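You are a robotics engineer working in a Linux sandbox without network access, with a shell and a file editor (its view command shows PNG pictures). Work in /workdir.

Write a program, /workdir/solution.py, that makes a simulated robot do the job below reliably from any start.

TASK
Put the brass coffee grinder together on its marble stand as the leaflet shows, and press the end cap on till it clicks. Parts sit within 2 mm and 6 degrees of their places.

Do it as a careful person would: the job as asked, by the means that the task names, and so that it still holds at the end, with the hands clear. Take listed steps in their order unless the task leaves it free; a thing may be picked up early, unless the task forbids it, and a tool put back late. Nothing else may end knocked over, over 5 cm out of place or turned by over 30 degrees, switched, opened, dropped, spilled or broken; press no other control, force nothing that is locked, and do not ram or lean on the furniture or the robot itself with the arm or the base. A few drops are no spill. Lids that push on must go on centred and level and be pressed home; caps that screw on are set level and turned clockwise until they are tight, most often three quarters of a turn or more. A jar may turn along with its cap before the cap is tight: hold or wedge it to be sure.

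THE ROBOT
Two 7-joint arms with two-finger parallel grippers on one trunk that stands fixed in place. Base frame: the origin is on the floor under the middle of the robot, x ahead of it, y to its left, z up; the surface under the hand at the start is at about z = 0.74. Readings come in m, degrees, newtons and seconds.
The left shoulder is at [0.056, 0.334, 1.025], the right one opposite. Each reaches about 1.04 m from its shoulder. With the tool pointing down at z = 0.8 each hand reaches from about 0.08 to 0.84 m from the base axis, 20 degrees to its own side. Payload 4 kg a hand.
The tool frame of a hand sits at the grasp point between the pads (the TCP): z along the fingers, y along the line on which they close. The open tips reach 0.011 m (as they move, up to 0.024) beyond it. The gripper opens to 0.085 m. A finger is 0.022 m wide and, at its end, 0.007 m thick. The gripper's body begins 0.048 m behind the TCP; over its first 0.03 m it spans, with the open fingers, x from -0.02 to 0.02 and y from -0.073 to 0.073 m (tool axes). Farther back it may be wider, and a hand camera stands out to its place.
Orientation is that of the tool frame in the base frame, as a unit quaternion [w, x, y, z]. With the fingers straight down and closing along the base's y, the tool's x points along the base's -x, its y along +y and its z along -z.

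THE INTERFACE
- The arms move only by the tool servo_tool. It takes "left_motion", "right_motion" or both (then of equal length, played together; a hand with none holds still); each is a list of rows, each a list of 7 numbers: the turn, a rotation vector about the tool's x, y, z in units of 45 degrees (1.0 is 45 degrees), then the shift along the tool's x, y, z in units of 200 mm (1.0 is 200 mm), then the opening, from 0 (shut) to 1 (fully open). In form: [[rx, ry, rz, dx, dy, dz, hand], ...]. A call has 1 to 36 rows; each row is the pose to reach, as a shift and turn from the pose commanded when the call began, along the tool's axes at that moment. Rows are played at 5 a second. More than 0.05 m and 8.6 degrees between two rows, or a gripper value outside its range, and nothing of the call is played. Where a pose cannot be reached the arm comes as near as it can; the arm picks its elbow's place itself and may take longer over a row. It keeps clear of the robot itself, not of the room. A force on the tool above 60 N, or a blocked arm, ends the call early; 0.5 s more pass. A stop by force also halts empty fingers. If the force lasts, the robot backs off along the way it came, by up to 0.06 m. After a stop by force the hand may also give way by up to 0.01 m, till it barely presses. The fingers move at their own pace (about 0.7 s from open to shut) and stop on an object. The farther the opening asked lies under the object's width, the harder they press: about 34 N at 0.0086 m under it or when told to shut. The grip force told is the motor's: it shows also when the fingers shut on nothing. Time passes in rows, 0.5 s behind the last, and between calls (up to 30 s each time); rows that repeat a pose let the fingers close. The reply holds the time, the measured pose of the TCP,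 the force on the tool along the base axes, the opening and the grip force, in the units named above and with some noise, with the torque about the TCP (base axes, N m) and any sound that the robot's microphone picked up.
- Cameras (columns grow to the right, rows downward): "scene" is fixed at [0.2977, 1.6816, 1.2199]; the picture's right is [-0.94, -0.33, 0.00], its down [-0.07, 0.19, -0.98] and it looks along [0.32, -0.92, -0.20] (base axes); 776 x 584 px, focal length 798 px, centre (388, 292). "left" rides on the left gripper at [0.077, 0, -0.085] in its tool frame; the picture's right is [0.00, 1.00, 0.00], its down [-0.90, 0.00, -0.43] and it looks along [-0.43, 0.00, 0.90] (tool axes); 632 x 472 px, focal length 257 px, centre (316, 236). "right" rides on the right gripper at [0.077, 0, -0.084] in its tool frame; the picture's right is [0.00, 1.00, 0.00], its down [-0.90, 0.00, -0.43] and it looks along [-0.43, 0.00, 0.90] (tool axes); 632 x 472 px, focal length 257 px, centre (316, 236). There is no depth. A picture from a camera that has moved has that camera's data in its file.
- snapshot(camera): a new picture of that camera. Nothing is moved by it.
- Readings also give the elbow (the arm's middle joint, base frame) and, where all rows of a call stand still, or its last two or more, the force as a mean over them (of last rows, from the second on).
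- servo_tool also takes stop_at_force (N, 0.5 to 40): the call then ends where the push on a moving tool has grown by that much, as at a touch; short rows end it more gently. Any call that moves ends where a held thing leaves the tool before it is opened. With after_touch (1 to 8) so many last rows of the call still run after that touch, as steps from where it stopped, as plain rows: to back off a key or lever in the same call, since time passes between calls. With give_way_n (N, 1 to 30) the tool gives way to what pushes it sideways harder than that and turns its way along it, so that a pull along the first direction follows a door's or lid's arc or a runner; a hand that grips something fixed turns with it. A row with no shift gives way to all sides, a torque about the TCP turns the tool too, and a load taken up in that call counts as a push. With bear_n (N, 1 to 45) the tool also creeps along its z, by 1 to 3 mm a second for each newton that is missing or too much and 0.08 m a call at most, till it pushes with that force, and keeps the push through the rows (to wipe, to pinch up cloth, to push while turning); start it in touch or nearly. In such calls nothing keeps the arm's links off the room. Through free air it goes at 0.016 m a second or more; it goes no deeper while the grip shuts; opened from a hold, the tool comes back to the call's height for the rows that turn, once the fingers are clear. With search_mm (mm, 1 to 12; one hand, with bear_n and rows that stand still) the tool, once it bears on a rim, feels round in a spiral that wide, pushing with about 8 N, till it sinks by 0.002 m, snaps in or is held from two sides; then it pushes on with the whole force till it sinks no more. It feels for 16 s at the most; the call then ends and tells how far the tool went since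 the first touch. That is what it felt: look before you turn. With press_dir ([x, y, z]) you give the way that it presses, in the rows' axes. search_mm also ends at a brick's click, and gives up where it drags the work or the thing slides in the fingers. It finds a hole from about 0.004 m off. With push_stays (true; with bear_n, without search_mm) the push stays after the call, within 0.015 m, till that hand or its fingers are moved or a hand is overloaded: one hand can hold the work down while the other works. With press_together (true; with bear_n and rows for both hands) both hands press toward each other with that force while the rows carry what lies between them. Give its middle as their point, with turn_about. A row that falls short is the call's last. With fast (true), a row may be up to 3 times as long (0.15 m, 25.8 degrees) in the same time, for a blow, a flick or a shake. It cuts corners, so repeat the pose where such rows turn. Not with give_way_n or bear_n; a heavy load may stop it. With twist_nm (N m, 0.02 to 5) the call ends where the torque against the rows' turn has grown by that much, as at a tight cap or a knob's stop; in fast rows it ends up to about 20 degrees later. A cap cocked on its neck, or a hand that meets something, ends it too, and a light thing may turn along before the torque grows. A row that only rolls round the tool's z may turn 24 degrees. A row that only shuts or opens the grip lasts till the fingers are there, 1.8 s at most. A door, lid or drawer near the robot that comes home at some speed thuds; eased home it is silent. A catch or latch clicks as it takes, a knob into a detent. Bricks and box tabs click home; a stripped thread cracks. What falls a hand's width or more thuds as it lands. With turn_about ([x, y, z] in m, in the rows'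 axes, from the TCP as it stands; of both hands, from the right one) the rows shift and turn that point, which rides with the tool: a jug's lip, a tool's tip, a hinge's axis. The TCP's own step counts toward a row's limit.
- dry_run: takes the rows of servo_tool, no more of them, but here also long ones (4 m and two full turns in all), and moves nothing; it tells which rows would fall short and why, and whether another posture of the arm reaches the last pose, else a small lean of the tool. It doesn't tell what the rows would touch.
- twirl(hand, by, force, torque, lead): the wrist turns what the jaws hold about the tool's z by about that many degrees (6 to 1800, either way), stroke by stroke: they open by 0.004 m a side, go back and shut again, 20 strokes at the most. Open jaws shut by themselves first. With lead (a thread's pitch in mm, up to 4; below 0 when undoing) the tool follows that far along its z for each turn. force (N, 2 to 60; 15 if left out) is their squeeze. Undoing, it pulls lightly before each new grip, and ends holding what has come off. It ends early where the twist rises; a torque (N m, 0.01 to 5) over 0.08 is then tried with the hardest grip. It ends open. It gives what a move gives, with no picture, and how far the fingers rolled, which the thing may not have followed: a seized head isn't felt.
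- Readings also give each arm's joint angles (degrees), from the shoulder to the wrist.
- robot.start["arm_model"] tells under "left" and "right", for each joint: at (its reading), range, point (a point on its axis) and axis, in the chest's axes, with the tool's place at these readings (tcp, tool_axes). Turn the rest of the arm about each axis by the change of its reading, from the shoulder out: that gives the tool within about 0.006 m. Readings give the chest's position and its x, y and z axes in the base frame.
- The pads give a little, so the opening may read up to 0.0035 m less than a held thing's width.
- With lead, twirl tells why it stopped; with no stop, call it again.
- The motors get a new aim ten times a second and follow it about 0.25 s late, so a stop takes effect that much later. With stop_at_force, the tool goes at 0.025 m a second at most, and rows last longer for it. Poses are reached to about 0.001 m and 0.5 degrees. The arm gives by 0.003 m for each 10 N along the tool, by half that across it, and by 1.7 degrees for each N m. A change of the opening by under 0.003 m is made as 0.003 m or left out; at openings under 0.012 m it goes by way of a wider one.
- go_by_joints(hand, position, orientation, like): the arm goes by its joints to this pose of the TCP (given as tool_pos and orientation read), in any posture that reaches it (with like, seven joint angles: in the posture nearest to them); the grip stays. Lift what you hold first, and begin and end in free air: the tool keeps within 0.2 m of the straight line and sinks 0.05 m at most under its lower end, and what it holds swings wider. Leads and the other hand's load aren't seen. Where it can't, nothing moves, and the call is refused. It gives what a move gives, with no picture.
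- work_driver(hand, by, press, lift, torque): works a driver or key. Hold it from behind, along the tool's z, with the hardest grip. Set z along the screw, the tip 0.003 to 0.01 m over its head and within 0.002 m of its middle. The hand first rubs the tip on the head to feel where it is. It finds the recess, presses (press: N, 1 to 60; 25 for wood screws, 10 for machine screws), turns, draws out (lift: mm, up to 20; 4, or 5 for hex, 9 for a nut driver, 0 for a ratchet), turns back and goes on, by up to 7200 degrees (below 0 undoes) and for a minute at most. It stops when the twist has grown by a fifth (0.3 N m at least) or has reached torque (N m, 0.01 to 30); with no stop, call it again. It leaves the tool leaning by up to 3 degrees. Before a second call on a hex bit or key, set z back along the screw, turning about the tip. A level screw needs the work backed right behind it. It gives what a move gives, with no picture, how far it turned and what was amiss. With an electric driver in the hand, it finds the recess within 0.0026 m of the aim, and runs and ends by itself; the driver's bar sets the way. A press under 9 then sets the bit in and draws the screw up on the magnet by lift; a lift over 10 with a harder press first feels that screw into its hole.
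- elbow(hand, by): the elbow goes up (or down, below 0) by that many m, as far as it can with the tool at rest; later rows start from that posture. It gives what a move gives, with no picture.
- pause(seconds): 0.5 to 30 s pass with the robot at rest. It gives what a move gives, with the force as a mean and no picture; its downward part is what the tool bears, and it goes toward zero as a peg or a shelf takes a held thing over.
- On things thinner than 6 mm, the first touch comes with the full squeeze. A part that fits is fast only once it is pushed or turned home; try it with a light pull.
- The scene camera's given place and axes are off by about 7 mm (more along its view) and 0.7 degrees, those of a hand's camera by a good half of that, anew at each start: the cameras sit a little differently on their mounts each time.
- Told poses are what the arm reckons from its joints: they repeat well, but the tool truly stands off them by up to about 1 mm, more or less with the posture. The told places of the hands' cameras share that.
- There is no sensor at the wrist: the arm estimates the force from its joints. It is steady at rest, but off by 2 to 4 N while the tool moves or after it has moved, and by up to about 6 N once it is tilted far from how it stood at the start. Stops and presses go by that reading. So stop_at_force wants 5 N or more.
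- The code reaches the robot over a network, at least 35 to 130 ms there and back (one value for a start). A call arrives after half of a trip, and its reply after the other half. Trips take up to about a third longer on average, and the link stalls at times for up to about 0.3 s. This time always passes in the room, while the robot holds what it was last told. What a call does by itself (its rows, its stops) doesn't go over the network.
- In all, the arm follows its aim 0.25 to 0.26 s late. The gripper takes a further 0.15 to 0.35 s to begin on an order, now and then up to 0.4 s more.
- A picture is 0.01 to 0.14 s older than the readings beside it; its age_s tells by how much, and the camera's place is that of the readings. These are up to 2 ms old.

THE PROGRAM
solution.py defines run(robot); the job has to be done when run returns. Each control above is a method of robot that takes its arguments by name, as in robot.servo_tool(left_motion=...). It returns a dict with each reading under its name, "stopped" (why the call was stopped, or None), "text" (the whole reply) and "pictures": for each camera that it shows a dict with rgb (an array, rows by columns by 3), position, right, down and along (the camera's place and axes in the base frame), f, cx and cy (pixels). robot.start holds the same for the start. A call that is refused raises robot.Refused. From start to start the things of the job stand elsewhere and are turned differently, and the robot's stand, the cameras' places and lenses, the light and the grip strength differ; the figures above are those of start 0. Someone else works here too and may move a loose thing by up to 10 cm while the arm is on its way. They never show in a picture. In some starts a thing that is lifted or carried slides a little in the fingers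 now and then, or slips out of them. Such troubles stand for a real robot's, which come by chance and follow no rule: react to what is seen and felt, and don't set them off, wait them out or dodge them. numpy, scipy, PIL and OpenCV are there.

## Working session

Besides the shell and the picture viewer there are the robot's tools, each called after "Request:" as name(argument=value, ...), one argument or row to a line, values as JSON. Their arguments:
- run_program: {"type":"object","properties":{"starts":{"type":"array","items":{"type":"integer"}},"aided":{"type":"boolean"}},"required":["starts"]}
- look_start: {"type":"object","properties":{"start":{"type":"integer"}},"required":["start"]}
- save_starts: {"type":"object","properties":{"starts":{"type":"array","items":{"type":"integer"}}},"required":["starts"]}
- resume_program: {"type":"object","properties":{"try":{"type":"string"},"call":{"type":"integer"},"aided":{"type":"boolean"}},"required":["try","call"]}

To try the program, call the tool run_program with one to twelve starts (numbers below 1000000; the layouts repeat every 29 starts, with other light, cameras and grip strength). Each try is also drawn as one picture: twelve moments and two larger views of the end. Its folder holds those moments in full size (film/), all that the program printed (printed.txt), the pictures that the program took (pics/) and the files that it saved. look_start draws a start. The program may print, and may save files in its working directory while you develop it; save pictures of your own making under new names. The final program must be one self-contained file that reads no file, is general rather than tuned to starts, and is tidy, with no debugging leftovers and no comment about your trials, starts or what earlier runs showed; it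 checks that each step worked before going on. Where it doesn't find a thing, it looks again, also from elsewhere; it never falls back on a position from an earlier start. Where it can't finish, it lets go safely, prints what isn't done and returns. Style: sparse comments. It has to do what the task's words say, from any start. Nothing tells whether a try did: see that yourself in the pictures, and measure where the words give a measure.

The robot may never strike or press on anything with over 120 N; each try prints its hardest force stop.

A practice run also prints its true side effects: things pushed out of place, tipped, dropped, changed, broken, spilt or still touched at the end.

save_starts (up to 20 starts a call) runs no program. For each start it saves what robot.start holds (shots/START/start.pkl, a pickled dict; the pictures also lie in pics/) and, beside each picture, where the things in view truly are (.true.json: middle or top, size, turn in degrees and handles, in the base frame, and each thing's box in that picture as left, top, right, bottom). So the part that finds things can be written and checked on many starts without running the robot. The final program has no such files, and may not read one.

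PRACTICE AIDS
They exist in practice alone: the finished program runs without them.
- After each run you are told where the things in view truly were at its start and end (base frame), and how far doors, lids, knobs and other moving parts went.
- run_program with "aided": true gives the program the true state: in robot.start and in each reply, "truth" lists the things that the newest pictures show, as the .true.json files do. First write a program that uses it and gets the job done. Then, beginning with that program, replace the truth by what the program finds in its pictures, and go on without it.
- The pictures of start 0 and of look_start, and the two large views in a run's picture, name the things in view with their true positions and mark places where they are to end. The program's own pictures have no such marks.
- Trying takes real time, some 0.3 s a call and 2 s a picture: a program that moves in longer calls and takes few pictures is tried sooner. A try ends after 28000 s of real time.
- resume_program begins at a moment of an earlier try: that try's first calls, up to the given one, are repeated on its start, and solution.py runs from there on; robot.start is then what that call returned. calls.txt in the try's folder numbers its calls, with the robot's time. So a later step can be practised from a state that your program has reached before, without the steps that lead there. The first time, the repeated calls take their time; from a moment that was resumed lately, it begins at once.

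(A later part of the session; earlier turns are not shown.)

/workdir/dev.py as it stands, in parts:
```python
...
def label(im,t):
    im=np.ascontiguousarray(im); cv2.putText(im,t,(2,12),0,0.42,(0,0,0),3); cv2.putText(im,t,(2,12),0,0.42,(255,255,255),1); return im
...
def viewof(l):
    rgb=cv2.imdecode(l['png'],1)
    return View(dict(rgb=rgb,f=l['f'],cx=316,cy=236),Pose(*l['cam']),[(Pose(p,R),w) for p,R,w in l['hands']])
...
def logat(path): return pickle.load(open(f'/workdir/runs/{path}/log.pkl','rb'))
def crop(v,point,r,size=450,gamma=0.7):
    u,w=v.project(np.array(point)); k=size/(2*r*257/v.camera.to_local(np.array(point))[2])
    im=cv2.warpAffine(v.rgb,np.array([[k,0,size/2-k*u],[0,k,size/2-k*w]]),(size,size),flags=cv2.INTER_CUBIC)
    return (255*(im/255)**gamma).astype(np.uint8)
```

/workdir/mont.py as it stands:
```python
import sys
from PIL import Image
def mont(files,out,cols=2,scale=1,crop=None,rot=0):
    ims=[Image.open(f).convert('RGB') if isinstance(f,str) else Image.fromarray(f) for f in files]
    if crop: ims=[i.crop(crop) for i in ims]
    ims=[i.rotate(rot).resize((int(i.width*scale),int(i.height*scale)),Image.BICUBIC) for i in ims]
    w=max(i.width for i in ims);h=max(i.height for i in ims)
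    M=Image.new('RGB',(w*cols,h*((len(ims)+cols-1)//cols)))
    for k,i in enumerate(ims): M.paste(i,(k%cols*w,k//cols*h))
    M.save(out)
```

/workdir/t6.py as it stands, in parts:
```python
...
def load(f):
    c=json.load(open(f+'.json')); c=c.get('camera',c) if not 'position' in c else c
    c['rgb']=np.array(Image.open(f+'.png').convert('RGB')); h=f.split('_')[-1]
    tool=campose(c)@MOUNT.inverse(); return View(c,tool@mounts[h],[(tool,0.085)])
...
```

Request:
run_program(
  starts=[1,5,15,18,20,10],
  aided=true,
)

```text
start 1: the program ran to its end; ended at 794 s after 692 calls; force stops 0; side effects: none; picture: runs/022_start1/film.png
truly, at the start (base frame, m): marble stand middle [0.539, -0.189, 0.767], turned 13.0 degrees; grinder cup middle [0.563, 0.083, 0.777], turned -125.0 degrees; black bearing middle [0.738, -0.378, 0.76], turned 66.0 degrees; burr spindle middle [0.67, -0.185, 0.827], turned -90.0 degrees; burr ring middle [0.743, 0.198, 0.764], turned 55.0 degrees; grinder barrel middle [0.487, -0.062, 0.771], turned -167.0 degrees; copper bearing middle [0.75, 0.064, 0.76], turned -154.0 degrees; domed lid middle [0.523, -0.313, 0.762], turned -47.0 degrees; red collar middle [0.453, 0.225, 0.744], turned -108.0 degrees; grinder crank middle [0.601, 0.359, 0.766], turned -160.0 degrees; end cap middle [0.727, -0.218, 0.761], turned 36.0 degrees; grinder board middle [0.685, -0.025, 0.753], turned -90.0 degrees
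truly, at the end (base frame, m): marble stand middle [0.539, -0.189, 0.767], turned 13.0 degrees; grinder cup middle [0.54, -0.189, 0.789], turned -138.0 degrees; black bearing middle [0.54, -0.189, 0.816], turned 139.0 degrees; burr ring middle [0.54, -0.189, 0.832], turned 54.0 degrees; grinder barrel middle [0.541, -0.189, 0.869], turned -138.0 degrees; copper bearing middle [0.54, -0.189, 0.902], turned -139.0 degrees; domed lid middle [0.54, -0.188, 0.916], turned 11.0 degrees; red collar middle [0.54, -0.189, 0.931], turned -45.0 degrees; grinder crank middle [0.536, -0.222, 0.948], turned -97.0 degrees; end cap middle [0.54, -0.189, 0.958], turned 128.0 degrees
truly, parts that move: brown mailer left inner wall turns from 90 (shut) to 0 (open) degrees: 0 at the start, 0 to 0 on the way, 0 at the end; brown mailer left lid wing turns from 90 (shut) to 0 (open) degrees: 0 at the start, 0 to 0 on the way, 0 at the end
Trying again: the red collar slipped out of the fingers
The crank may still point amiss.
Trying again: the end cap slipped out of the fingers
The crank may still point amiss.
placed 10 clicked True cpu 78

start 5: the program ran to its end; ended at 795 s after 647 calls; force stops 0; side effects: none; picture: runs/022_start5/film.png
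truly, at the start (base frame, m): marble stand middle [0.607, 0.047, 0.767], turned -102.0 degrees; grinder cup middle [0.531, 0.165, 0.765], turned -24.0 degrees; black bearing middle [0.727, -0.348, 0.76], turned 54.0 degrees; burr spindle middle [0.72, -0.135, 0.827], turned -90.0 degrees; burr ring middle [0.72, 0.195, 0.764], turned -38.0 degrees; grinder barrel middle [0.653, -0.079, 0.783], turned -6.0 degrees; copper bearing middle [0.796, 0.246, 0.76], turned -164.0 degrees; domed lid middle [0.632, -0.215, 0.762], turned 180.0 degrees; red collar middle [0.743, 0.431, 0.756], turned 32.0 degrees; grinder crank middle [0.779, 0.349, 0.766], turned 27.0 degrees; end cap middle [0.775, -0.251, 0.761], turned 156.0 degrees; grinder board middle [0.735, 0.025, 0.753], turned -90.0 degrees
truly, at the end (base frame, m): marble stand middle [0.607, 0.047, 0.767], turned -102.0 degrees; grinder cup middle [0.607, 0.047, 0.789], turned -24.0 degrees; black bearing middle [0.607, 0.046, 0.816], turned -55.0 degrees; burr ring middle [0.607, 0.046, 0.832], turned -55.0 degrees; grinder barrel middle [0.608, 0.045, 0.869], turned -1.0 degrees; copper bearing middle [0.608, 0.046, 0.902], turned 170.0 degrees; domed lid middle [0.608, 0.046, 0.916], turned -55.0 degrees; red collar middle [0.608, 0.046, 0.931], turned 17.0 degrees; grinder crank middle [0.61, 0.013, 0.947], turned -87.0 degrees; end cap middle [0.608, 0.045, 0.958], turned -159.0 degrees
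truly, parts that move: brown mailer left lid wing turns from 90 (shut) to 0 (open) degrees: 0 at the start, 0 to 0 on the way, 0 at the end; brown mailer left inner wall turns from 90 (shut) to 0 (open) degrees: 0 at the start, 0 to 0 on the way, 0 at the end
Trying again: the spindle slipped out of the fingers
Trying again: the lid slipped out of the fingers
The crank may still point amiss.
The crank may still point amiss.
placed 10 clicked True cpu 78

start 15: the program ran to its end; ended at 972 s after 760 calls; force stops 0; side effects: none; picture: runs/022_start15/film.png
truly, at the start (base frame, m): marble stand middle [0.527, -0.052, 0.767], turned -118.0 degrees; grinder cup middle [0.541, 0.161, 0.777], turned -78.0 degrees; black bearing middle [0.74, -0.301, 0.76], turned -95.0 degrees; burr spindle middle [0.67, -0.135, 0.827], turned -90.0 degrees; burr ring middle [0.719, 0.222, 0.764], turned 5.0 degrees; grinder barrel middle [0.487, -0.29, 0.771], turned -109.0 degrees; copper bearing middle [0.739, 0.292, 0.76], turned -173.0 degrees; domed lid middle [0.619, -0.234, 0.762], turned 130.0 degrees; red collar middle [0.565, 0.391, 0.756], turned -141.0 degrees; grinder crank middle [0.755, 0.378, 0.766], turned 84.0 degrees; end cap middle [0.723, -0.21, 0.761], turned 167.0 degrees; grinder board middle [0.685, 0.025, 0.753], turned -90.0 degrees
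truly, at the end (base frame, m): marble stand middle [0.541, -0.053, 0.767], turned -118.0 degrees; grinder cup middle [0.541, -0.053, 0.789], turned -91.0 degrees; black bearing middle [0.54, -0.053, 0.816], turned -52.0 degrees; burr spindle middle [0.541, -0.054, 0.884], turned -89.0 degrees; burr ring middle [0.541, -0.054, 0.832], turned -175.0 degrees; grinder barrel middle [0.541, -0.055, 0.869], turned -110.0 degrees; copper bearing middle [0.541, -0.055, 0.902], turned 158.0 degrees; domed lid middle [0.541, -0.055, 0.916], turned 145.0 degrees; red collar middle [0.541, -0.055, 0.931], turned -142.0 degrees; grinder crank middle [0.542, -0.088, 0.948], turned -89.0 degrees; end cap middle [0.578, 0.009, 0.761], turned 159.0 degrees; grinder board middle [0.685, 0.025, 0.753], turned -90.0 degrees; grinder leaflet middle [0.994, 0.019, 0.873], turned -86.0 degrees; turkish delight box middle [0.764, -0.46, 0.751], turned 6.0 degrees
truly, parts that move: brown mailer left inner wall turns from 90 (shut) to 0 (open) degrees: 0 at the start, 0 to 0 on the way, 0 at the end; brown mailer left wall top turns from 90 (shut) to 0 (open) degrees: 0 at the start, 0 to 0 on the way, 0 at the end; brown mailer left lid wing turns from 90 (shut) to 0 (open) degrees: 0 at the start, 0 to 0 on the way, 0 at the end
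Trying again: the black bearing slipped out of the fingers
Trying again: the crank slipped out of the fingers
Trying again: the end cap slipped out of the fingers
Trying again: the end cap is nowhere to be seen
Trying again: the end cap is nowhere to be seen
Trying again: the end cap is nowhere to be seen
Trying again: the end cap is nowhere to be seen
Trying again: the end cap is nowhere to be seen
KeyboardInterrupt
placed 9 clicked False cpu 139

start 18: the program ran to its end; ended at 838 s after 741 calls; force stops 0; side effects: none; picture: runs/022_start18/film.png
truly, at the start (base frame, m): marble stand middle [0.572, -0.106, 0.767], turned 34.0 degrees; grinder cup middle [0.665, 0.26, 0.777], turned -17.0 degrees; black bearing middle [0.647, -0.435, 0.76], turned 69.0 degrees; burr spindle middle [0.67, -0.235, 0.827], turned -90.0 degrees; burr ring middle [0.741, 0.122, 0.764], turned 39.0 degrees; grinder barrel middle [0.495, -0.234, 0.771], turned -9.0 degrees; copper bearing middle [0.65, 0.034, 0.76], turned 26.0 degrees; domed lid middle [0.484, -0.391, 0.75], turned 179.0 degrees; red collar middle [0.567, 0.139, 0.756], turned 73.0 degrees; grinder crank middle [0.531, 0.271, 0.766], turned 151.0 degrees; end cap middle [0.741, -0.456, 0.761], turned 78.0 degrees
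truly, at the end (base frame, m): marble stand middle [0.572, -0.106, 0.767], turned 34.0 degrees; grinder cup middle [0.572, -0.106, 0.789], turned -36.0 degrees; black bearing middle [0.573, -0.106, 0.816], turned 71.0 degrees; burr ring middle [0.572, -0.107, 0.832], turned 9.0 degrees; grinder barrel middle [0.571, -0.107, 0.869], turned -37.0 degrees; copper bearing middle [0.572, -0.107, 0.902], turned -81.0 degrees; domed lid middle [0.572, -0.107, 0.916], turned 139.0 degrees; red collar middle [0.572, -0.107, 0.931], turned -3.0 degrees; grinder crank middle [0.574, -0.14, 0.948], turned -85.0 degrees; end cap middle [0.572, -0.107, 0.958], turned 137.0 degrees
truly, parts that move: brown mailer left inner wall turns from 90 (shut) to 0 (open) degrees: 0 at the start, 0 to 0 on the way, 0 at the end; brown mailer left lid wing turns from 90 (shut) to 0 (open) degrees: 0 at the start, 0 to 0 on the way, 0 at the end; brown mailer left back ear turns from 90 (shut) to 0 (open) degrees: 0 at the start, 0 to 0 on the way, 0 at the end
Trying again: the burr ring slipped out of the fingers
Trying again: the copper bearing slipped out of the fingers
Trying again: the red collar slipped out of the fingers
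The crank may still point amiss.
Trying again: the fingers did not close on the end cap
The crank may still point amiss.
placed 10 clicked True cpu 77

start 20: the program ran to its end; ended at 714 s after 607 calls; force stops 0; side effects: none; picture: runs/022_start20/film.png
truly, at the start (base frame, m): marble stand middle [0.572, -0.058, 0.767], turned -64.0 degrees; grinder cup middle [0.532, 0.252, 0.777], turned 127.0 degrees; black bearing middle [0.755, -0.22, 0.76], turned 103.0 degrees; burr spindle middle [0.67, -0.235, 0.827], turned -90.0 degrees; burr ring middle [0.638, 0.163, 0.764], turned 125.0 degrees; grinder barrel middle [0.525, -0.244, 0.783], turned -23.0 degrees; copper bearing middle [0.744, 0.104, 0.76], turned 50.0 degrees; domed lid middle [0.538, -0.378, 0.762], turned -66.0 degrees; red collar middle [0.553, 0.186, 0.756], turned -107.0 degrees; grinder crank middle [0.496, 0.163, 0.754], turned 61.0 degrees; end cap middle [0.713, -0.415, 0.761], turned -81.0 degrees; grinder board middle [0.685, -0.075, 0.753], turned -90.0 degrees
truly, at the end (base frame, m): marble stand middle [0.572, -0.058, 0.767], turned -64.0 degrees; grinder cup middle [0.573, -0.058, 0.789], turned 129.0 degrees; black bearing middle [0.572, -0.059, 0.816], turned 155.0 degrees; burr ring middle [0.573, -0.059, 0.832], turned -35.0 degrees; grinder barrel middle [0.573, -0.059, 0.869], turned 162.0 degrees; copper bearing middle [0.573, -0.059, 0.902], turned 25.0 degrees; domed lid middle [0.572, -0.059, 0.916], turned -89.0 degrees; red collar middle [0.572, -0.059, 0.931], turned -90.0 degrees; grinder crank middle [0.57, -0.092, 0.948], turned -95.0 degrees; end cap middle [0.573, -0.059, 0.958], turned -37.0 degrees
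truly, parts that move: brown mailer left inner wall turns from 90 (shut) to 0 (open) degrees: 0 at the start, 0 to 0 on the way, 0 at the end; brown mailer left lid wing turns from 90 (shut) to 0 (open) degrees: 0 at the start, 0 to 0 on the way, 0 at the end
Trying again: the barrel slipped out of the fingers
The crank may still point amiss.
Trying again: the end cap slipped out of the fingers
The crank may still point amiss.
placed 10 clicked True cpu 69

start 10: the program ran to its end; ended at 1404 s after 1333 calls; force stops 0; side effects: none; picture: runs/022_start10/film.png
truly, at the start (base frame, m): marble stand middle [0.535, 0.053, 0.767], turned -106.0 degrees; grinder cup middle [0.553, 0.2, 0.777], turned -132.0 degrees; black bearing middle [0.737, -0.069, 0.76], turned -169.0 degrees; burr spindle middle [0.67, -0.085, 0.827], turned -90.0 degrees; burr ring middle [0.763, 0.328, 0.764], turned -93.0 degrees; grinder barrel middle [0.575, -0.099, 0.783], turned 136.0 degrees; copper bearing middle [0.67, 0.203, 0.76], turned -74.0 degrees; domed lid middle [0.561, -0.315, 0.762], turned -56.0 degrees; red collar middle [0.707, 0.468, 0.756], turned 149.0 degrees; grinder crank middle [0.488, 0.349, 0.761], turned 32.0 degrees; end cap middle [0.741, -0.198, 0.761], turned 117.0 degrees; grinder board middle [0.685, 0.075, 0.753], turned -90.0 degrees
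truly, at the end (base frame, m): marble stand middle [0.534, 0.053, 0.767], turned -106.0 degrees; grinder cup middle [0.534, 0.053, 0.789], turned -120.0 degrees; black bearing middle [0.534, 0.054, 0.816], turned 163.0 degrees; burr ring middle [0.535, 0.054, 0.832], turned -138.0 degrees; grinder barrel middle [0.535, 0.054, 0.869], turned 135.0 degrees; copper bearing middle [0.535, 0.054, 0.902], turned -76.0 degrees; domed lid middle [0.534, 0.054, 0.916], turned 103.0 degrees; red collar middle [0.535, 0.054, 0.931], turned 81.0 degrees; grinder crank middle [0.536, 0.021, 0.949], turned -87.0 degrees; end cap middle [0.535, 0.054, 0.959], turned 162.0 degrees
truly, parts that move: brown mailer left inner wall turns from 90 (shut) to 0 (open) degrees: 0 at the start, 0 to 0 on the way, 0 at the end; brown mailer left wall top turns from 90 (shut) to 0 (open) degrees: 0 at the start, 0 to 0 on the way, 0 at the end; brown mailer left lid wing turns from 90 (shut) to 0 (open) degrees: 0 at the start, 0 to 0 on the way, 0 at the end
Trying again: the cup does not go down on its seat
Trying again: the cup does not go down on its seat
Trying again: the spindle slipped out of the fingers
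Trying again: the spindle is nowhere to be seen
Trying again: the spindle is nowhere to be seen
Trying again: the lid slipped out of the fingers
Trying again: the lid slipped out of the fingers
The crank may still point amiss.
placed 10 clicked True cpu 163
```

```bash
cd /workdir; python summ.py '022_*'; for s in 1 18; do grep -E "aim |TRUE grinder crank|=====  ?end" runs/022_start$s/notes.txt | cut -c1-110; done; python - <<'P'
import pickle,glob
for d in sorted(glob.glob('runs/022_start*')):
    L=pickle.load(open(d+'/log.pkl','rb')); out=[]; T={}
    for e in L:
        T.update(e['truth']); t=e['truth'].get('grinder crank'); s=T.get('burr spindle')
        if t and t['centre'][2]>0.92 and 'inspect' in e['tag']:
            v=(int(t['yaw']),int(s['yaw']),int(T['black bearing']['yaw']))
            if not out or out[-1]!=v: out.append(v)
    print(d[5:],out)
P
```

```text
start1 |cup L30 a2>1 |blac R30 a2>2 |spin R60 a3>9 P13/32.7N >-2 yaw-129 |burr L45 a3>0 |barr L60 a3>1 |copp L30 a5>3 |lid R0 a5>0 |red L30 DROP !slip L60 a3>1 |cran L15 e1 e2 e3 e4 a2>3 P2/4.2N >-1 yaw-99 yaw-99 aim yaw-99 aim yaw-99 aim yaw-99 aim |end R0 DROP !slip shove R90 a3>2 P6/20.8N >-0 yaw-98 aim yaw-98 aim yaw-98 aim yaw-97 aim
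start10 |cup L30 DROP e1 e2 e3 e4 e5 e6 e1 e2 e3 e4 e5 e6 e1 e2 e3 e4 e5 e6 e1 e2 e3 e4 e5 e6 !the cup does not go down on its seat e1 e2 e3 e4 e5 e6 e1 e2 e3 e4 e5 e6 e1 e2 e3 e4 e5 e6 e1 e2 e3 e4 e5 e6 !the cup does not go down on its seat L30 L30 a19>0 |blac L45 a2>2 |spin L60 DROP !slip !the right arm cannot reach there !unseen !the right arm cannot reach there !unseen L75 a3>8 P11/20.2N >-1 |burr L45 a2>-0 |barr R60 a3>1 |copp L30 a5>1 |lid R0 DROP !slip R60 !slip !ref R150 handover !ref a8>1 |red L0 a3>-1 |cran L30 !ref a3>-0 yaw-87 yaw-87 aim yaw-87 aim yaw-87 aim yaw-87 aim |end R0 a2>1 P7/19.6N >-0 yaw-87 aim yaw-87 aim yaw-87 aim yaw-87
start15 |cup drag L30 a3>1 |blac R30 DROP !slip L30 R0 a3>2 |spin R60 a3>10 P15/28.8N >-1 |burr L45 !ref a2>1 |barr R60 a3>1 |copp L30 a5>2 |lid R0 a4>0 |red L30 a2>1 |cran L45 DROP !ref !slip L30 a2>1 yaw-89 yaw-89 |end R0 DROP !slip !the right arm cannot reach there !unseen !the right arm cannot reach there !unseen !the right arm cannot reach there !unseen !the right arm cannot reach there !unseen !the right arm cannot reach there !unseen
start18 |cup L30 a3>0 |blac R30 a2>2 |spin R60 a2>10 P18/40.7N >-0 yaw-73 |burr L45 DROP !slip L60 a2>1 |barr R60 e1 e2 a3>1 |copp L30 DROP !slip R0 handover !ref a6>2 |lid R0 a5>0 |red L30 DROP !slip L45 !ref a2>0 |cran L30 e1 a3>3 P2/3.6N >-1 yaw-82 yaw-82 aim yaw-82 aim yaw-83 aim yaw-83 aim |end R0 !grasp R0 R15 a2>1 P8/17.3N >-0 yaw-83 aim yaw-85 aim yaw-85 aim yaw-85 aim
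start20 |cup L30 a2>2 |blac R30 a3>2 |spin R60 a3>8 P15/34.2N >-1 yaw-102 |burr L45 !ref a2>1 |barr R60 DROP !slip R75 a2>1 |copp L30 a4>3 |lid R0 R0 R0 a4>1 |red L30 a2>1 |cran L30 !ref e1 e2 a2>2 yaw-98 yaw-98 aim yaw-98 aim yaw-98 aim yaw-96 aim |end R0 DROP !slip L105 !ref a3>3 P5/11.3N >2 yaw-96 aim yaw-95 aim yaw-95 aim yaw-94 aim
start5 |cup L30 a2>2 |blac R0 a2>1 |spin L60 DROP !slip R75 !ref a3>7 P12/22.5N >-1 |burr L45 a3>1 |barr R60 a2>0 |copp L30 e1 e2 e3 e4 e5 e6 a4>4 P3/N >1 TRUE(1,-3,0,t0) |lid R15 DROP !slip R180 handover a5>0 |red L0 a2>1 |cran L45 !ref a3>1 yaw-86 yaw-86 aim yaw-86 aim yaw-86 aim yaw-86 aim |end R15 a2>2 P8/N >-1 yaw-86 aim yaw-86 aim yaw-86 aim yaw-86 aim
[503 532s] TRUE grinder crank [ -5. -32.] z -7 tilt 6 yaw -99.0
[505 532s] TRUE grinder crank [ -5. -32.] z -7 tilt 6 yaw -99.0
[505 532s] aim left -9.080195263347719 25
[517 547s] TRUE grinder crank [ -4. -32.] z -7 tilt 5 yaw -99.0
[517 547s] aim left -8.983091614661646 25
[528 560s] TRUE grinder crank [ -4. -32.] z -7 tilt 5 yaw -99.0
[528 560s] aim left -8.820999222334535 25
[539 573s] TRUE grinder crank [ -4. -33.] z -7 tilt 6 yaw -99.0
[539 573s] aim left -8.478121317136925 25
[548 586s] ===== end cap
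[658 728s] TRUE grinder crank [ -4. -32.] z -7 tilt 5 yaw -98.0
[658 728s] aim left -8.292967504208832 50
[668 750s] TRUE grinder crank [ -3. -32.] z -7 tilt 5 yaw -98.0
[668 750s] aim left -7.813892576443976 50
[675 762s] TRUE grinder crank [ -3. -33.] z -7 tilt 5 yaw -98.0
[675 762s] aim left -7.306986930530883 50
[682 774s] TRUE grinder crank [ -3. -33.] z -7 tilt 5 yaw -97.0
[682 774s] aim left -6.963249880004895 50
[586 650s] TRUE grinder crank [  5. -34.] z -8 tilt 6 yaw -82.0
[588 650s] TRUE grinder crank [  5. -34.] z -8 tilt 6 yaw -82.0
[588 650s] aim right 8.653202153487996 25
[600 665s] TRUE grinder crank [  5. -34.] z -7 tilt 6 yaw -82.0
[600 665s] aim right 7.989932009221349 25
[611 678s] TRUE grinder crank [  4. -34.] z -8 tilt 6 yaw -83.0
[611 678s] aim right 7.135721980254772 25
[622 690s] TRUE grinder crank [  3. -34.] z -8 tilt 6 yaw -83.0
[622 690s] aim right 6.444737592164984 25
[631 703s] ===== end cap
[693 772s] TRUE grinder crank [  4. -33.] z -7 tilt 5 yaw -83.0
[693 772s] aim right 6.53556863410796 0
[705 786s] TRUE grinder crank [  3. -33.] z -7 tilt 5 yaw -85.0
[705 786s] aim right 5.611496847512285 0
[716 798s] TRUE grinder crank [  3. -33.] z -7 tilt 6 yaw -85.0
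[716 798s] aim right 5.183693446329443 0
[727 811s] TRUE grinder crank [  3. -34.] z -7 tilt 6 yaw -85.0
[727 811s] aim right 5.514751147156119 0
022_start1 [(-99, -99, 137), (-99, -99, 138), (-99, -98, 138), (-98, -98, 138), (-98, -98, 139), (-97, -97, 139)]
022_start10 [(-87, -87, 163)]
022_start15 [(-89, -89, -52)]
022_start18 [(-82, -82, 74), (-83, -83, 73), (-83, -84, 73), (-83, -84, 72), (-85, -84, 72), (-85, -85, 72)]
022_start20 [(-98, -98, 153), (-98, -97, 153), (-96, -96, 154), (-96, -96, 155), (-95, -95, 155), (-94, -95, 155)]
022_start5 [(-86, 94, -54), (-86, 94, -55)]
```

```bash
cd /workdir && sed -n 1,94p src/c_shapes.py | grep -n "class \|def \|self.centre\|self.half"; awk '/===== copper/,/===== lid/' runs/022_start5/notes.txt | cut -c1-150 | grep -v "reply"; awk '/DROP spindle/,/plan spindle/' runs/022_start10/notes.txt | cut -c1-200
```

```text
3:class Lathe:
7:    def __init__(self, profile, painted=(), at=(0, 0, 0)):
13:        self.centre = self.at + [0, 0, (low + high) / 2]
14:        self.half = np.array([radius, radius, (high - low) / 2])
19:    def contains(self, points):
25:    def outline(self, eye, spacing):
52:    def hull(self, spacing):
63:class Block:
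64:    def __init__(self, low, high):
66:        self.centre, self.half = (low + high) / 2, np.abs(high - low) / 2
68:    def contains(self, points):
69:        return (np.abs(points - self.centre) < self.half - 0.2 * MM).all(-1)
71:    def outline(self, eye, spacing):
75:            middle = self.centre + (a + b) * self.half
77:            count = max(1, int(2 * self.half[k] / spacing))
79:            out.append(np.c_[middle + t * along * self.half, np.tile(along, (count, 1)), (0, 1, 0.5)[fronts] + 0 * t])
82:    def hull(self, spacing):
83:        return box_edges(self.centre, self.half, spacing)
86:def box_edges(centre, half, spacing):
[260 350s] ===== copper bearing
[260 350s] POSE copper bearing tilt 0 true 0 [ 0.9 -1.1  0. ]
[260 350s] plan copper bearing left True 30 [-15.  70. -25.  36.  -7.  72. -97.]
[263 355s] confirm copper bearing 1.02 [-0.1  0.1 -0. ] 0
[268 362s] hold 0.47 [-0.7  0.   0.4] [ 0.1  0.8 -0. ]
[268 362s] side [0.528, 0.429]
[274 370s] hold 0.48 [ 0.7 -0.  -0.2] [ 0.   0.4 -0. ]
[279 374s]   mouth [ 0. -2.  0.] 0.45 [-1.   0.4 -0. ]
[280 374s]   mouth [-0.3  0.7 -0.7] 0.5 [-0.1 -0.   0. ]
[280 374s]   held 0.46 [-0.1 -0.2 -0. ]
[280 374s] align spindle [0.4 1.4 7.1] 0.4
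[284 377s]   moved [ 0.4 -0.1 -0.4]
[285 377s]   mouth [-0.3 -1.7  0. ] 0.43 [-0.6  0.2 -0. ]
[286 377s]   mouth [-0.3  0.7 -0.7] 0.51 [-0.1 -0.   0. ]
[286 377s]   held 0.47 [0.  0.1 0.1]
[286 377s] align spindle [ 0.3 -0.2  3.7] 0.3
[288 380s] entered 0 -4.4 [-0.3  0.1  0.1]
[291 383s]   mouth [ 0.7 -0.7  0.7] 0.44 [-0.2 -0.3  0. ]
[292 383s]   mouth [ 0.   0.7 -0.3] 0.5 [ 0.2  0.1 -0. ]
[292 383s]   held 0.46 [0.5 2.1 0.9]
[292 383s] align barrel [-0.8  1.6  6.8] 1.2
[296 386s]   moved [ 0.  -1.  -0.5]
[297 386s]   mouth [ 0.7 -1.3  2. ] 0.39 [ 0.2 -0.5  0. ]
[298 386s]   mouth [-0.3 -0.7 -0.7] 0.5 [ 0.3  0.2 -0. ]
[298 386s]   held 0.47 [ 0.1  0.1 -0. ]
[298 386s] align barrel [-0.1 -0.   2.1] 0.3
[300 388s] entered 0 -1.4 [-0.6  0.1  0.5]
[306 392s] entered 1 -2.2 [-0.  -0.1 -0.2]
[312 396s] entered 2 -1.7 [0.4 0.  0.2]
[318 401s] entered 3 -2.1 [-0.4 -0.1 -0.2]
[324 405s] entered 4 -1.1 [-0.2 -0.2  0.8]
[330 409s] entered 5 -2.2 [ 0.7  0.4 -0.2]
[336 413s] entered 6 -2.9 [-0.7  0.6 -0.9]
[338 414s] lowered 4.5 [ 0.9 -1.6 -1.4]
[340 415s]    push [-0.3 -0.1 -1.7] [ 1.4 -1.2 -1.3]
[342 417s]    push [-0.1  0.2 -3. ] [ 0.8 -0.8  1.6]
[344 418s]    push [ 0.  -0.1 -3.6] [-0.7 -0.2  2. ]
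[346 420s]    eased [-0.1  0.1 -3.6] [ 0.3 -1.2 -1.7]
[346 420s] pushed 0.9 [ 0.3 -1.2 -1.7]
[351 423s]   inspect 2 0.44 [ 0.3 -0.7 -0.1] 0.4 -29.9
[351 423s] TRUE copper bearing [ 1. -3.] z 0 tilt 0 yaw 171.0
[351 423s] ===== lid
[618 510s] DROP spindle 45 150 100
[623 520s] TROUBLE the spindle slipped out of the fingers
[628 528s] search spindle [(0.28, [561, 1, 791]), (0.19, [595, 27, 791]), (0.26, [570, 8, 791]), (0.15, [515, 225, 750]), (0.24, [512, 208, 748]), (0.15, [460, 33, 750]), (0.14, [458, 3, 749]), (0.29,
[640 546s] park left
[643 551s] search spindle [(0.31, [805, -495, 749]), (0.32, [805, -495, 749]), (0.16, [917, 420, 749]), (0.42, [880, -134, 751]), (0.24, [565, 7, 791]), (0.29, [370, 454, 746]), (0.51, [869, 128, 749]
[657 575s] search spindle [(0.32, [791, -457, 749]), (0.31, [797, -495, 750]), (0.16, [900, 455, 748]), (0.43, [881, -135, 751]), (0.23, [565, 6, 791]), (0.45, [869, 121, 749]), (0.2, [527, -10, 790])
[663 588s] TROUBLE the right arm cannot reach there
[669 596s] search spindle [(0.29, [819, -467, 751]), (0.45, [881, -135, 751]), (0.28, [805, -490, 749]), (0.17, [917, 426, 748]), (0.22, [565, 6, 791]), (0.4, [869, 113, 750]), (0.19, [313, 386, 748])
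[669 596s] TROUBLE the spindle is nowhere to be seen
[673 606s] search spindle [(0.18, [557, 35, 791]), (0.23, [566, 19, 791]), (0.22, [532, 5, 790]), (0.12, [470, 132, 748]), (0.27, [519, -15, 761]), (0.16, [462, 30, 750]), (0.11, [443, 32, 748]), (0.1
[687 627s] search spindle [(0.33, [806, -464, 752]), (0.3, [805, -496, 749]), (0.16, [898, 455, 749]), (0.43, [881, -137, 750]), (0.2, [572, 10, 791]), (0.2, [573, 5, 791]), (0.45, [868, 120, 751]), (
[701 652s] search spindle [(0.34, [807, -463, 750]), (0.29, [796, -494, 752]), (0.15, [876, 457, 749]), (0.43, [881, -137, 750]), (0.2, [581, 12, 790]), (0.44, [868, 120, 750]), (0.2, [526, -9, 791]),
[707 667s] TROUBLE the right arm cannot reach there
[713 675s] search spindle [(0.31, [806, -463, 751]), (0.46, [880, -134, 752]), (0.28, [804, -491, 749]), (0.17, [878, 457, 748]), (0.2, [581, 12, 790]), (0.4, [869, 114, 750]), (0.46, [880, -140, 751]
[713 675s] TROUBLE the spindle is nowhere to be seen
[717 685s] search spindle [(0.2, [602, 66, 791]), (0.22, [560, -4, 791]), (0.25, [513, 214, 748]), (0.13, [459, 80, 749]), (0.14, [299, 8, 749]), (0.15, [311, 2, 749])]
[731 708s] search spindle [(0.32, [791, -458, 748]), (0.31, [805, -497, 748]), (0.41, [882, -140, 749]), (0.13, [900, 457, 748]), (0.2, [567, -2, 792]), (0.42, [869, 120, 749]), (0.2, [571, 10, 792]),
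[731 708s] POSE spindle tilt 94 true 95 [-1.5 -0.5 -0.2]
[731 708s] plan spindle left True 75 [-12.  34. -25. 117.  -1.  46. 133.]
```

```bash
cd /workdir && cat > t33.py <<'P'
from dev import *
L=[l for l in logat('022_start10') if 623<l['n']<660 and 'burr spindle' in l['truth']]
c=L[0]['truth']['burr spindle']; print(c, L[-1]['truth']['burr spindle'])
L=sorted(L,key=lambda l:np.linalg.norm(l['cam'][0]-c['centre']))[:4]
ims=[label(crop(viewof(l),c['centre'],0.11,380),str(l['n'])) for l in L]
L=[l for l in logat('022_start15') if 'locate' in l['tag'] and 'crank' in l['placed']][:16]
c=L[0]['truth'].get('end cap'); print(c); c=[0.578,0.009,0.761]
L=sorted(L,key=lambda l:np.linalg.norm(l['cam'][0]-c))[:4]
ims+=[label(crop(viewof(l),c,0.11,380),str(l['n'])) for l in L]
cv2.imwrite('pics/m.png',np.vstack([np.hstack(ims[:4]),np.hstack(ims[4:8])])[...,::-1])
P
python t33.py;  awk '/DROP spindle/,/plan spindle/' runs/022_start10/notes.txt | grep search | tail -1
```

```text
{'name': 'burr spindle', 'centre': [0.335, 0.21, 0.748], 'size': [0.026, 0.026, 0.148], 'yaw': -100.0, 'tilt': 95, 'foot_top_z': [0.728, 0.768]} {'name': 'burr spindle', 'centre': [0.335, 0.21, 0.748], 'size': [0.026, 0.026, 0.148], 'yaw': -100.0, 'tilt': 95, 'foot_top_z': [0.728, 0.768]}
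{'name': 'end cap', 'centre': [0.578, 0.009, 0.761], 'size': [0.016, 0.016, 0.018], 'yaw': 159.0, 'tilt': 0, 'foot_top_z': [0.752, 0.77]}
[731 708s] search spindle [(0.32, [791, -458, 748]), (0.31, [805, -497, 748]), (0.41, [882, -140, 749]), (0.13, [900, 457, 748]), (0.2, [567, -2, 792]), (0.42, [869, 120, 749]), (0.2, [571, 10, 792]), (0.25, [368, 450, 749]), (0.71, [334, 210, 748]), (0.36, [881, -141, 750])]
```

View /workdir/pics/m.png

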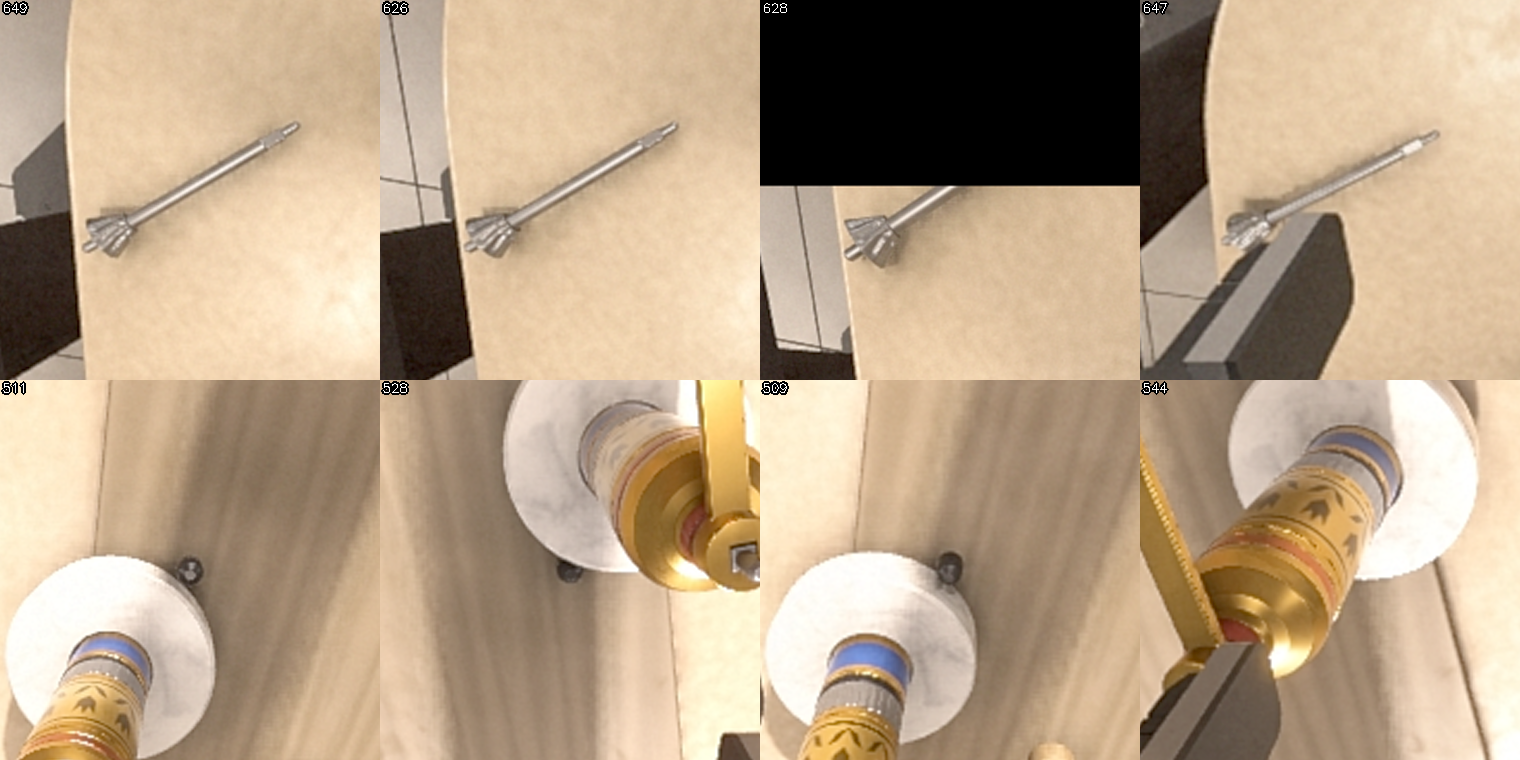

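```bash
cd /workdir && ls && wc -l src/*.py && cat build.sh && cat src/i_find.py
```

```text
aid.py
base.py
build.sh
dev.py
e1.py
ed.py
ex1.py
ex2.py
ex3.py
grip.pkl
kin.py
learn_grip.py
m1.txt
m2.txt
meas.py
mock.py
mont.py
pics
refine.py
runs
shots
solution.py
src
start0
stress.txt
summ.py
t1.py
t10.py
t11.py
t12.py
t13.py
t14.py
t15.py
t16.py
t17.py
t18.py
t19.py
t2.py
t20.py
t21.py
t22.py
t23.py
t24.py
t25.py
t26.py
t27.py
t28.py
t29.py
t3.py
t30.py
t31.py
t32.py
t33.py
t34.py
t35.py
t36.py
t37.py
t38.py
t4.py
t5.py
t6.py
t7.py
t8.py
t9.py
tab.py
   112 src/a_geom.py
   142 src/b_view.py
   146 src/c_shapes.py
   112 src/d_parts.py
   172 src/e_fit.py
   119 src/f_arm.py
   255 src/g_rig.py
   227 src/h_plan.py
   208 src/i_find.py
   475 src/j_job.py
  1968 total
#!/bin/bash
# build.sh [final|log|aided]
cd /workdir
python - "$1" <<'P'
import glob,sys
s='\n\n'.join(open(f).read().strip('\n')+'\n' for f in sorted(glob.glob('src/[a-z]_*.py')))
if sys.argv[1]!='final': s+=f"\n\nAIDED = {sys.argv[1]=='aided'}\n"+open('aid.py').read().replace('@STRESS@',open('stress.txt').read() if sys.argv[1]=='stress' else '{}')
open('solution.py','w').write(s); compile(s,'solution.py','exec'); print(s.count('\n'),'lines')
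P
SEARCH_ORDER = [STAND, CUP, BARREL, BLACK, COPPER, RING, LID, CRANK, SPINDLE, COLLAR, CAP]
SWEEPS = {"left": (0.5, 0.32, 0.14), "right": (-0.54, -0.37, -0.2, -0.03)}
FAINT, LIKELY, SURE = 0.22, 0.55, 0.8


def mosaic(views, points, mix):
    """The mean of what the views show at the points, and how many of them do."""
    total = sum(sample(view.paint(mix), view.project(points)) for view in views)
    return total[..., 0] / (total[..., 1] + 0.01), total[..., 1]


def best_of(options):
    return max(options, key=lambda option: option[0], default=(0, None))


class Finder(Planner):
    """Finds the things on the table."""

    def overview(self, arm, ys, x=0.6):
        views, arm.opening = [], 0 if arm.held else FULL_OPEN
        for y in ys:
            tool = Pose([x, y, 0.99], leaning(-80 * arm.side, 0))
            if self.gap(tool, FULL_OPEN, self.obstacles()) < 0.028:
                tool = tool + 0.04 * EZ
            self.travel(arm, tool)
            views.append(self.look(arm))
        return views

    def survey(self):
        """Passes each camera over its half of the table, calibrates it and finds what is there."""
        self.clutter, views = grid((300, 700, 0), 20) + [0.65, 0, TABLE + 0.165], []
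        for k, arm in enumerate(self.arms):
            own = self.overview(arm, SWEEPS[arm.name])
            arm.mount = calibrate(own)
            for view in own:
                view.camera = view.hands[k][0] @ arm.mount
            views += own
            self.park(arm)
        self.things[BOARD] = self.find_board(views)
        self.things[HOLDER] = self.things[BOARD] @ HOLDER_ON_BOARD
        for shape in SEARCH_ORDER:
            self.search(views, shape)
        self.clutter = self.find_clutter(views)

    def find_board(self, views):
        pose, shifts = Pose([0.68, 0, TABLE]), grid((130, 200, 0), 2.5)
        outline = BOARD.outline(EZ, 0.03)
        outline, scores = outline[outline[:, 2] > BOARD.height - MM], 0
        for k, sign in itertools.product((0, 1), (-1, 1)):
            edge = outline[np.isclose(outline[:, k] * sign, BOARD.boxes[1][0, k])]
            scores += sweep(views, pose.to_world(edge[:, :3]), edge[:, 3:6], shifts, 1.0)
        return fit(views, BOARD, pose + shifts[scores.argmax()], freedom([3, 3, 0], 0, 1))

    def find_clutter(self, views):
        """Points on the leaflet, which leans back behind the board, and on coloured packets beside it."""
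        wall = grid((0, 420, 130), 20) + [0.165, 0, 0.13]
        wall[:, 0] += 0.38 * wall[:, 2]
        points = self.table_grid()
        tops = points + 0.022 * EZ
        vivid = mosaic(views, tops, dict(vivid=1))[0] > 0.6
        vivid = cv2.morphologyEx(vivid.astype(np.uint8), cv2.MORPH_OPEN, np.ones((3, 3))) > 0
        tops = tops[vivid & (points[..., 2] == TABLE) & (points[..., 1] < self.things[BOARD].p[1])][::2]
        for shape, pose in self.occluders():
            tops = tops[np.linalg.norm(flat(tops - pose.to_world(shape.middle)), axis=1) > shape.reach + 0.02]
        return np.vstack([self.things[BOARD].to_world(wall), tops])

    def table_grid(self):
        """Places on and around the board."""
        x, y = np.meshgrid(np.arange(-0.33, 0.21, 0.004), np.arange(-0.6, 0.52, 0.004), indexing="ij")
        points = self.things[BOARD].to_world(np.dstack([x, y, 0 * x]))
        points[..., 2] = self.floor(points)
        return points

    def likely_spots(self, views, shape, near, reach):
        """The places that are most of the part's colour and not taken by something else."""
        points = self.table_grid() + min(shape.height / 2, shape.radius) * EZ
        paint, seen = mosaic(views, points, shape.patches[0][0])
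        seen, size = np.minimum(seen, 1), shape.radius / 0.004 * (1.2 if shape is CRANK else 0.6)
        inner, outer = (cv2.GaussianBlur(paint * seen, (0, 0), s) / (cv2.GaussianBlur(seen, (0, 0), s) + 0.05)
                        for s in (size, 2.5 * size))
        heat = inner - outer
        if shape is STAND:
            around = toward(np.arange(0, 360, 20))
            rims = np.vstack([around * 0.061, around * 0.0245]) + 0.015 * EZ
            heat = 0.2 * heat + sweep(views, rims, np.cross(EZ, flat(rims)) * 20, points, 2.0)
        peaks = (heat == cv2.dilate(heat, np.ones((9, 9)))) & (heat > 0.02) & (seen > 0.5)
        peaks &= np.linalg.norm(flat(points - near), axis=2) < reach
        spots = points[peaks][np.argsort(-heat[peaks])]
        return [spot for spot in spots[:40] if not self.taken(shape, spot)][:10]

    def taken(self, shape, point):
        others = [] if shape is STAND else self.occluders(shape, HOLDER)
        return any(box_gap(pose.to_local(point[None]), *other.boxes) < 4 * MM for other, pose in others)

    def board_edge(self, point):
        """How far a point is inside the board's nearest edge, and the way out over it."""
        board = self.things[BOARD]
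        local = board.to_local(point)[:2]
        inside = BOARD.boxes[1][0, :2] - np.abs(local)
        k = inside.argmin()
        return inside[k], np.sign(local[k]) * board.R[:, k]

    def stances(self, shape, spot):
        """The ways a part can stand, lean on the board's edge or lie at a spot, in groups."""
        def resting(R, floor=None):
            pose = Pose(spot - R @ shape.middle, R)
            hull = pose.to_world(shape.hull)
            return pose + -(hull[:, 2] - (floor or self.floor(hull))).min() * EZ

        inside, outward = self.board_edge(spot)
        floors = [TABLE, TABLE + BOARD.height] if abs(inside) < 0.012 else [self.floor(spot)]
        yaws = np.arange(-180, 180, 7.5 if shape in (CRANK, SPINDLE) else 15)
        upright = spin(EZ, yaws if shape is CRANK else [0])
        rolls = {CRANK: (90, -90), SPINDLE: (94,)}.get(shape, (90,))
        groups = [[resting(R, floor) for R in upright for floor in floors if shape is not SPINDLE]]
        if -np.abs(shape.hull[:, :2]).max() - 0.012 < inside < 0.008 and shape is not SPINDLE:
            tilts = (12,) if shape in (CRANK, STAND) else (12, 24, 36, 48)
            groups.append([resting(spin(np.cross(EZ, outward), tilt) @ R) for R in upright for tilt in tilts])
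        if shape is not STAND:
            groups.append([resting(spin(EZ, yaw) @ spin(EX, roll), self.floor(spot)) for yaw in yaws for roll in rolls])
        if shape not in (STAND, SPINDLE, COLLAR):
            over = spin(EY, -14 * (shape is CRANK)) @ spin(EX, 180)
            groups.append([resting(R @ over, self.floor(spot)) for R in upright])
        return groups

    def snap(self, views, shape, pose, shifts):
        """Fits a part near a pose; returns a score and the pose."""
        others = [other for other in self.occluders(shape) if np.linalg.norm(other[1].p - pose.p) < 0.15]
        scores = slide(views, [(shape, pose)], shifts, others) + 0.5 * contrast(views, shape, pose, shifts)
        pose = pose + shifts[scores.argmax()]
        if min(pose.tilt, 180 - pose.tilt) < 0.1:
            pose = fit(views, shape, pose, freedom([3, 3, 0.1], 0, 8 * (shape is CRANK)), others)
        else:
            pose = fit(views, shape, pose, freedom(3, 6, 8), others)
            foot = shape.hull[(shape.hull @ pose.R[2]).argmin()]
            sight, over = pose.to_world(foot) - views[0].camera.p, pose.to_world(foot)[2] - TABLE
            over -= BOARD.height * (over > BOARD.height / 2)
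            if abs(over) < 5 * MM:
                pose = fit(views, shape, pose + -sight * over / sight[2], freedom([3, 3, 0.1], 4, 4), others, (2, 1.5), foot)
        return likeness(views, shape, pose, others), pose

    def identify(self, views, shape, spot):
        """The best fitting stance of the part about a spot: score and pose."""
        views = [view for view in views if in_sight(view, spot[None])[0]]
        views, found = sorted(views, key=lambda view: np.linalg.norm(view.camera.p - spot))[:3], []
        for k, group in enumerate(self.stances(shape, spot) if views else []):
            tried = []
            for pose in group:
                shifts = grid((16, 16, 0), 4) if shape.radius > 0.02 else grid((6, 6, 0), 3)
                if shape in (CRANK, SPINDLE):
                    along = flat(pose.R @ shape.middle if shape is SPINDLE else pose.R[:, 0] * shape.middle[0])
                    shifts = np.vstack([shifts + t * along for t in np.linspace(-1, 1, 7)])
                scores = contrast(views, shape, pose, shifts)
                tried.append((scores.max(), pose + shifts[scores.argmax()]))
            for colours, pose in sorted(tried, key=lambda option: -option[0])[:4]:
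                if colours > 0.05:
                    score, pose = self.snap(views, shape, pose, grid((5, 5, 0), 1))
                    found.append((score - 0.04 * (k > 0) - 0.03 * (pose.tilt > 120), pose))
        return best_of(found)

    def search(self, views, shape, near=np.zeros(3), reach=9.0, enough=LIKELY):
        """Looks for a part in the views, and notes it if it is there."""
        found = []
        if shape is SPINDLE and shape not in self.dropped:
            score, pose = self.snap(views, shape, self.things[HOLDER], grid((8, 8, 0), 1))
            found.append((score + 0.6 * (score > FAINT), pose))
        for k, spot in enumerate(self.likely_spots(views, shape, near, reach)):
            if best_of(found)[0] > SURE + 0.15 * (k < 3 and shape is not SPINDLE):
                break
            score, pose = self.identify(views, shape, spot)
            if pose and not self.taken(shape, pose.to_world(shape.middle)):
                found.append((score, pose))
        score, pose = best_of(found)
        self.note('search', shape.name, [(round(float(s), 2), p.to_world(shape.middle)) for s, p in found])
        if score > enough:
            self.remember(shape, pose)

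    def confirm(self, shape, arm):
        """Takes a close look at a part; returns its pose, or None where it is gone."""
        views, last = [self.look(arm)], self.things[shape]
        score, pose = self.snap(views, shape, last, grid((6, 6, 0), 1))
        self.note('confirm', shape.name, round(score, 2), (pose.p - last.p) * 1000, round(pose.tilt))
        self.forget(shape)
        score += 0.35 * (shape is SPINDLE and last.tilt < 45)
        if score < SURE:
            self.search(views, shape, last.p, 0.15, max(score + 0.1, LIKELY))
        if shape not in self.things and score > LIKELY:
            self.remember(shape, pose)
        return self.things.get(shape)

    def locate(self, shape):
        """Where the part is; if that isn't known, it looks again from ever more places."""
        near, views = self.last_seen.get(shape, np.array([0.6, 0, 0])), []
        for attempt, (x, enough) in enumerate(((np.clip(near[0], 0.5, 0.65), 0.7), (0.6, 0.7), (0.46, 0.65), (0.68, LIKELY))):
            if shape in self.things:
                break
            for arm in self.arms:
                ys = np.array(SWEEPS[arm.name]) + 0.04 * (attempt - 1) * arm.side
                if attempt == 0:
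                    ys = near[1] + arm.side * np.array([0.1, -0.02]) if near[1] * arm.side > 0 else []
                for y in ys:
                    with contextlib.suppress(Trouble):
                        views += self.overview(arm, [y], x)
            if views:
                self.search(views, shape, near, 9.0 if attempt else 0.16, enough)
        if shape not in self.things:
            raise Trouble(f"the {shape.name} is nowhere to be seen")
        return self.things[shape]
```

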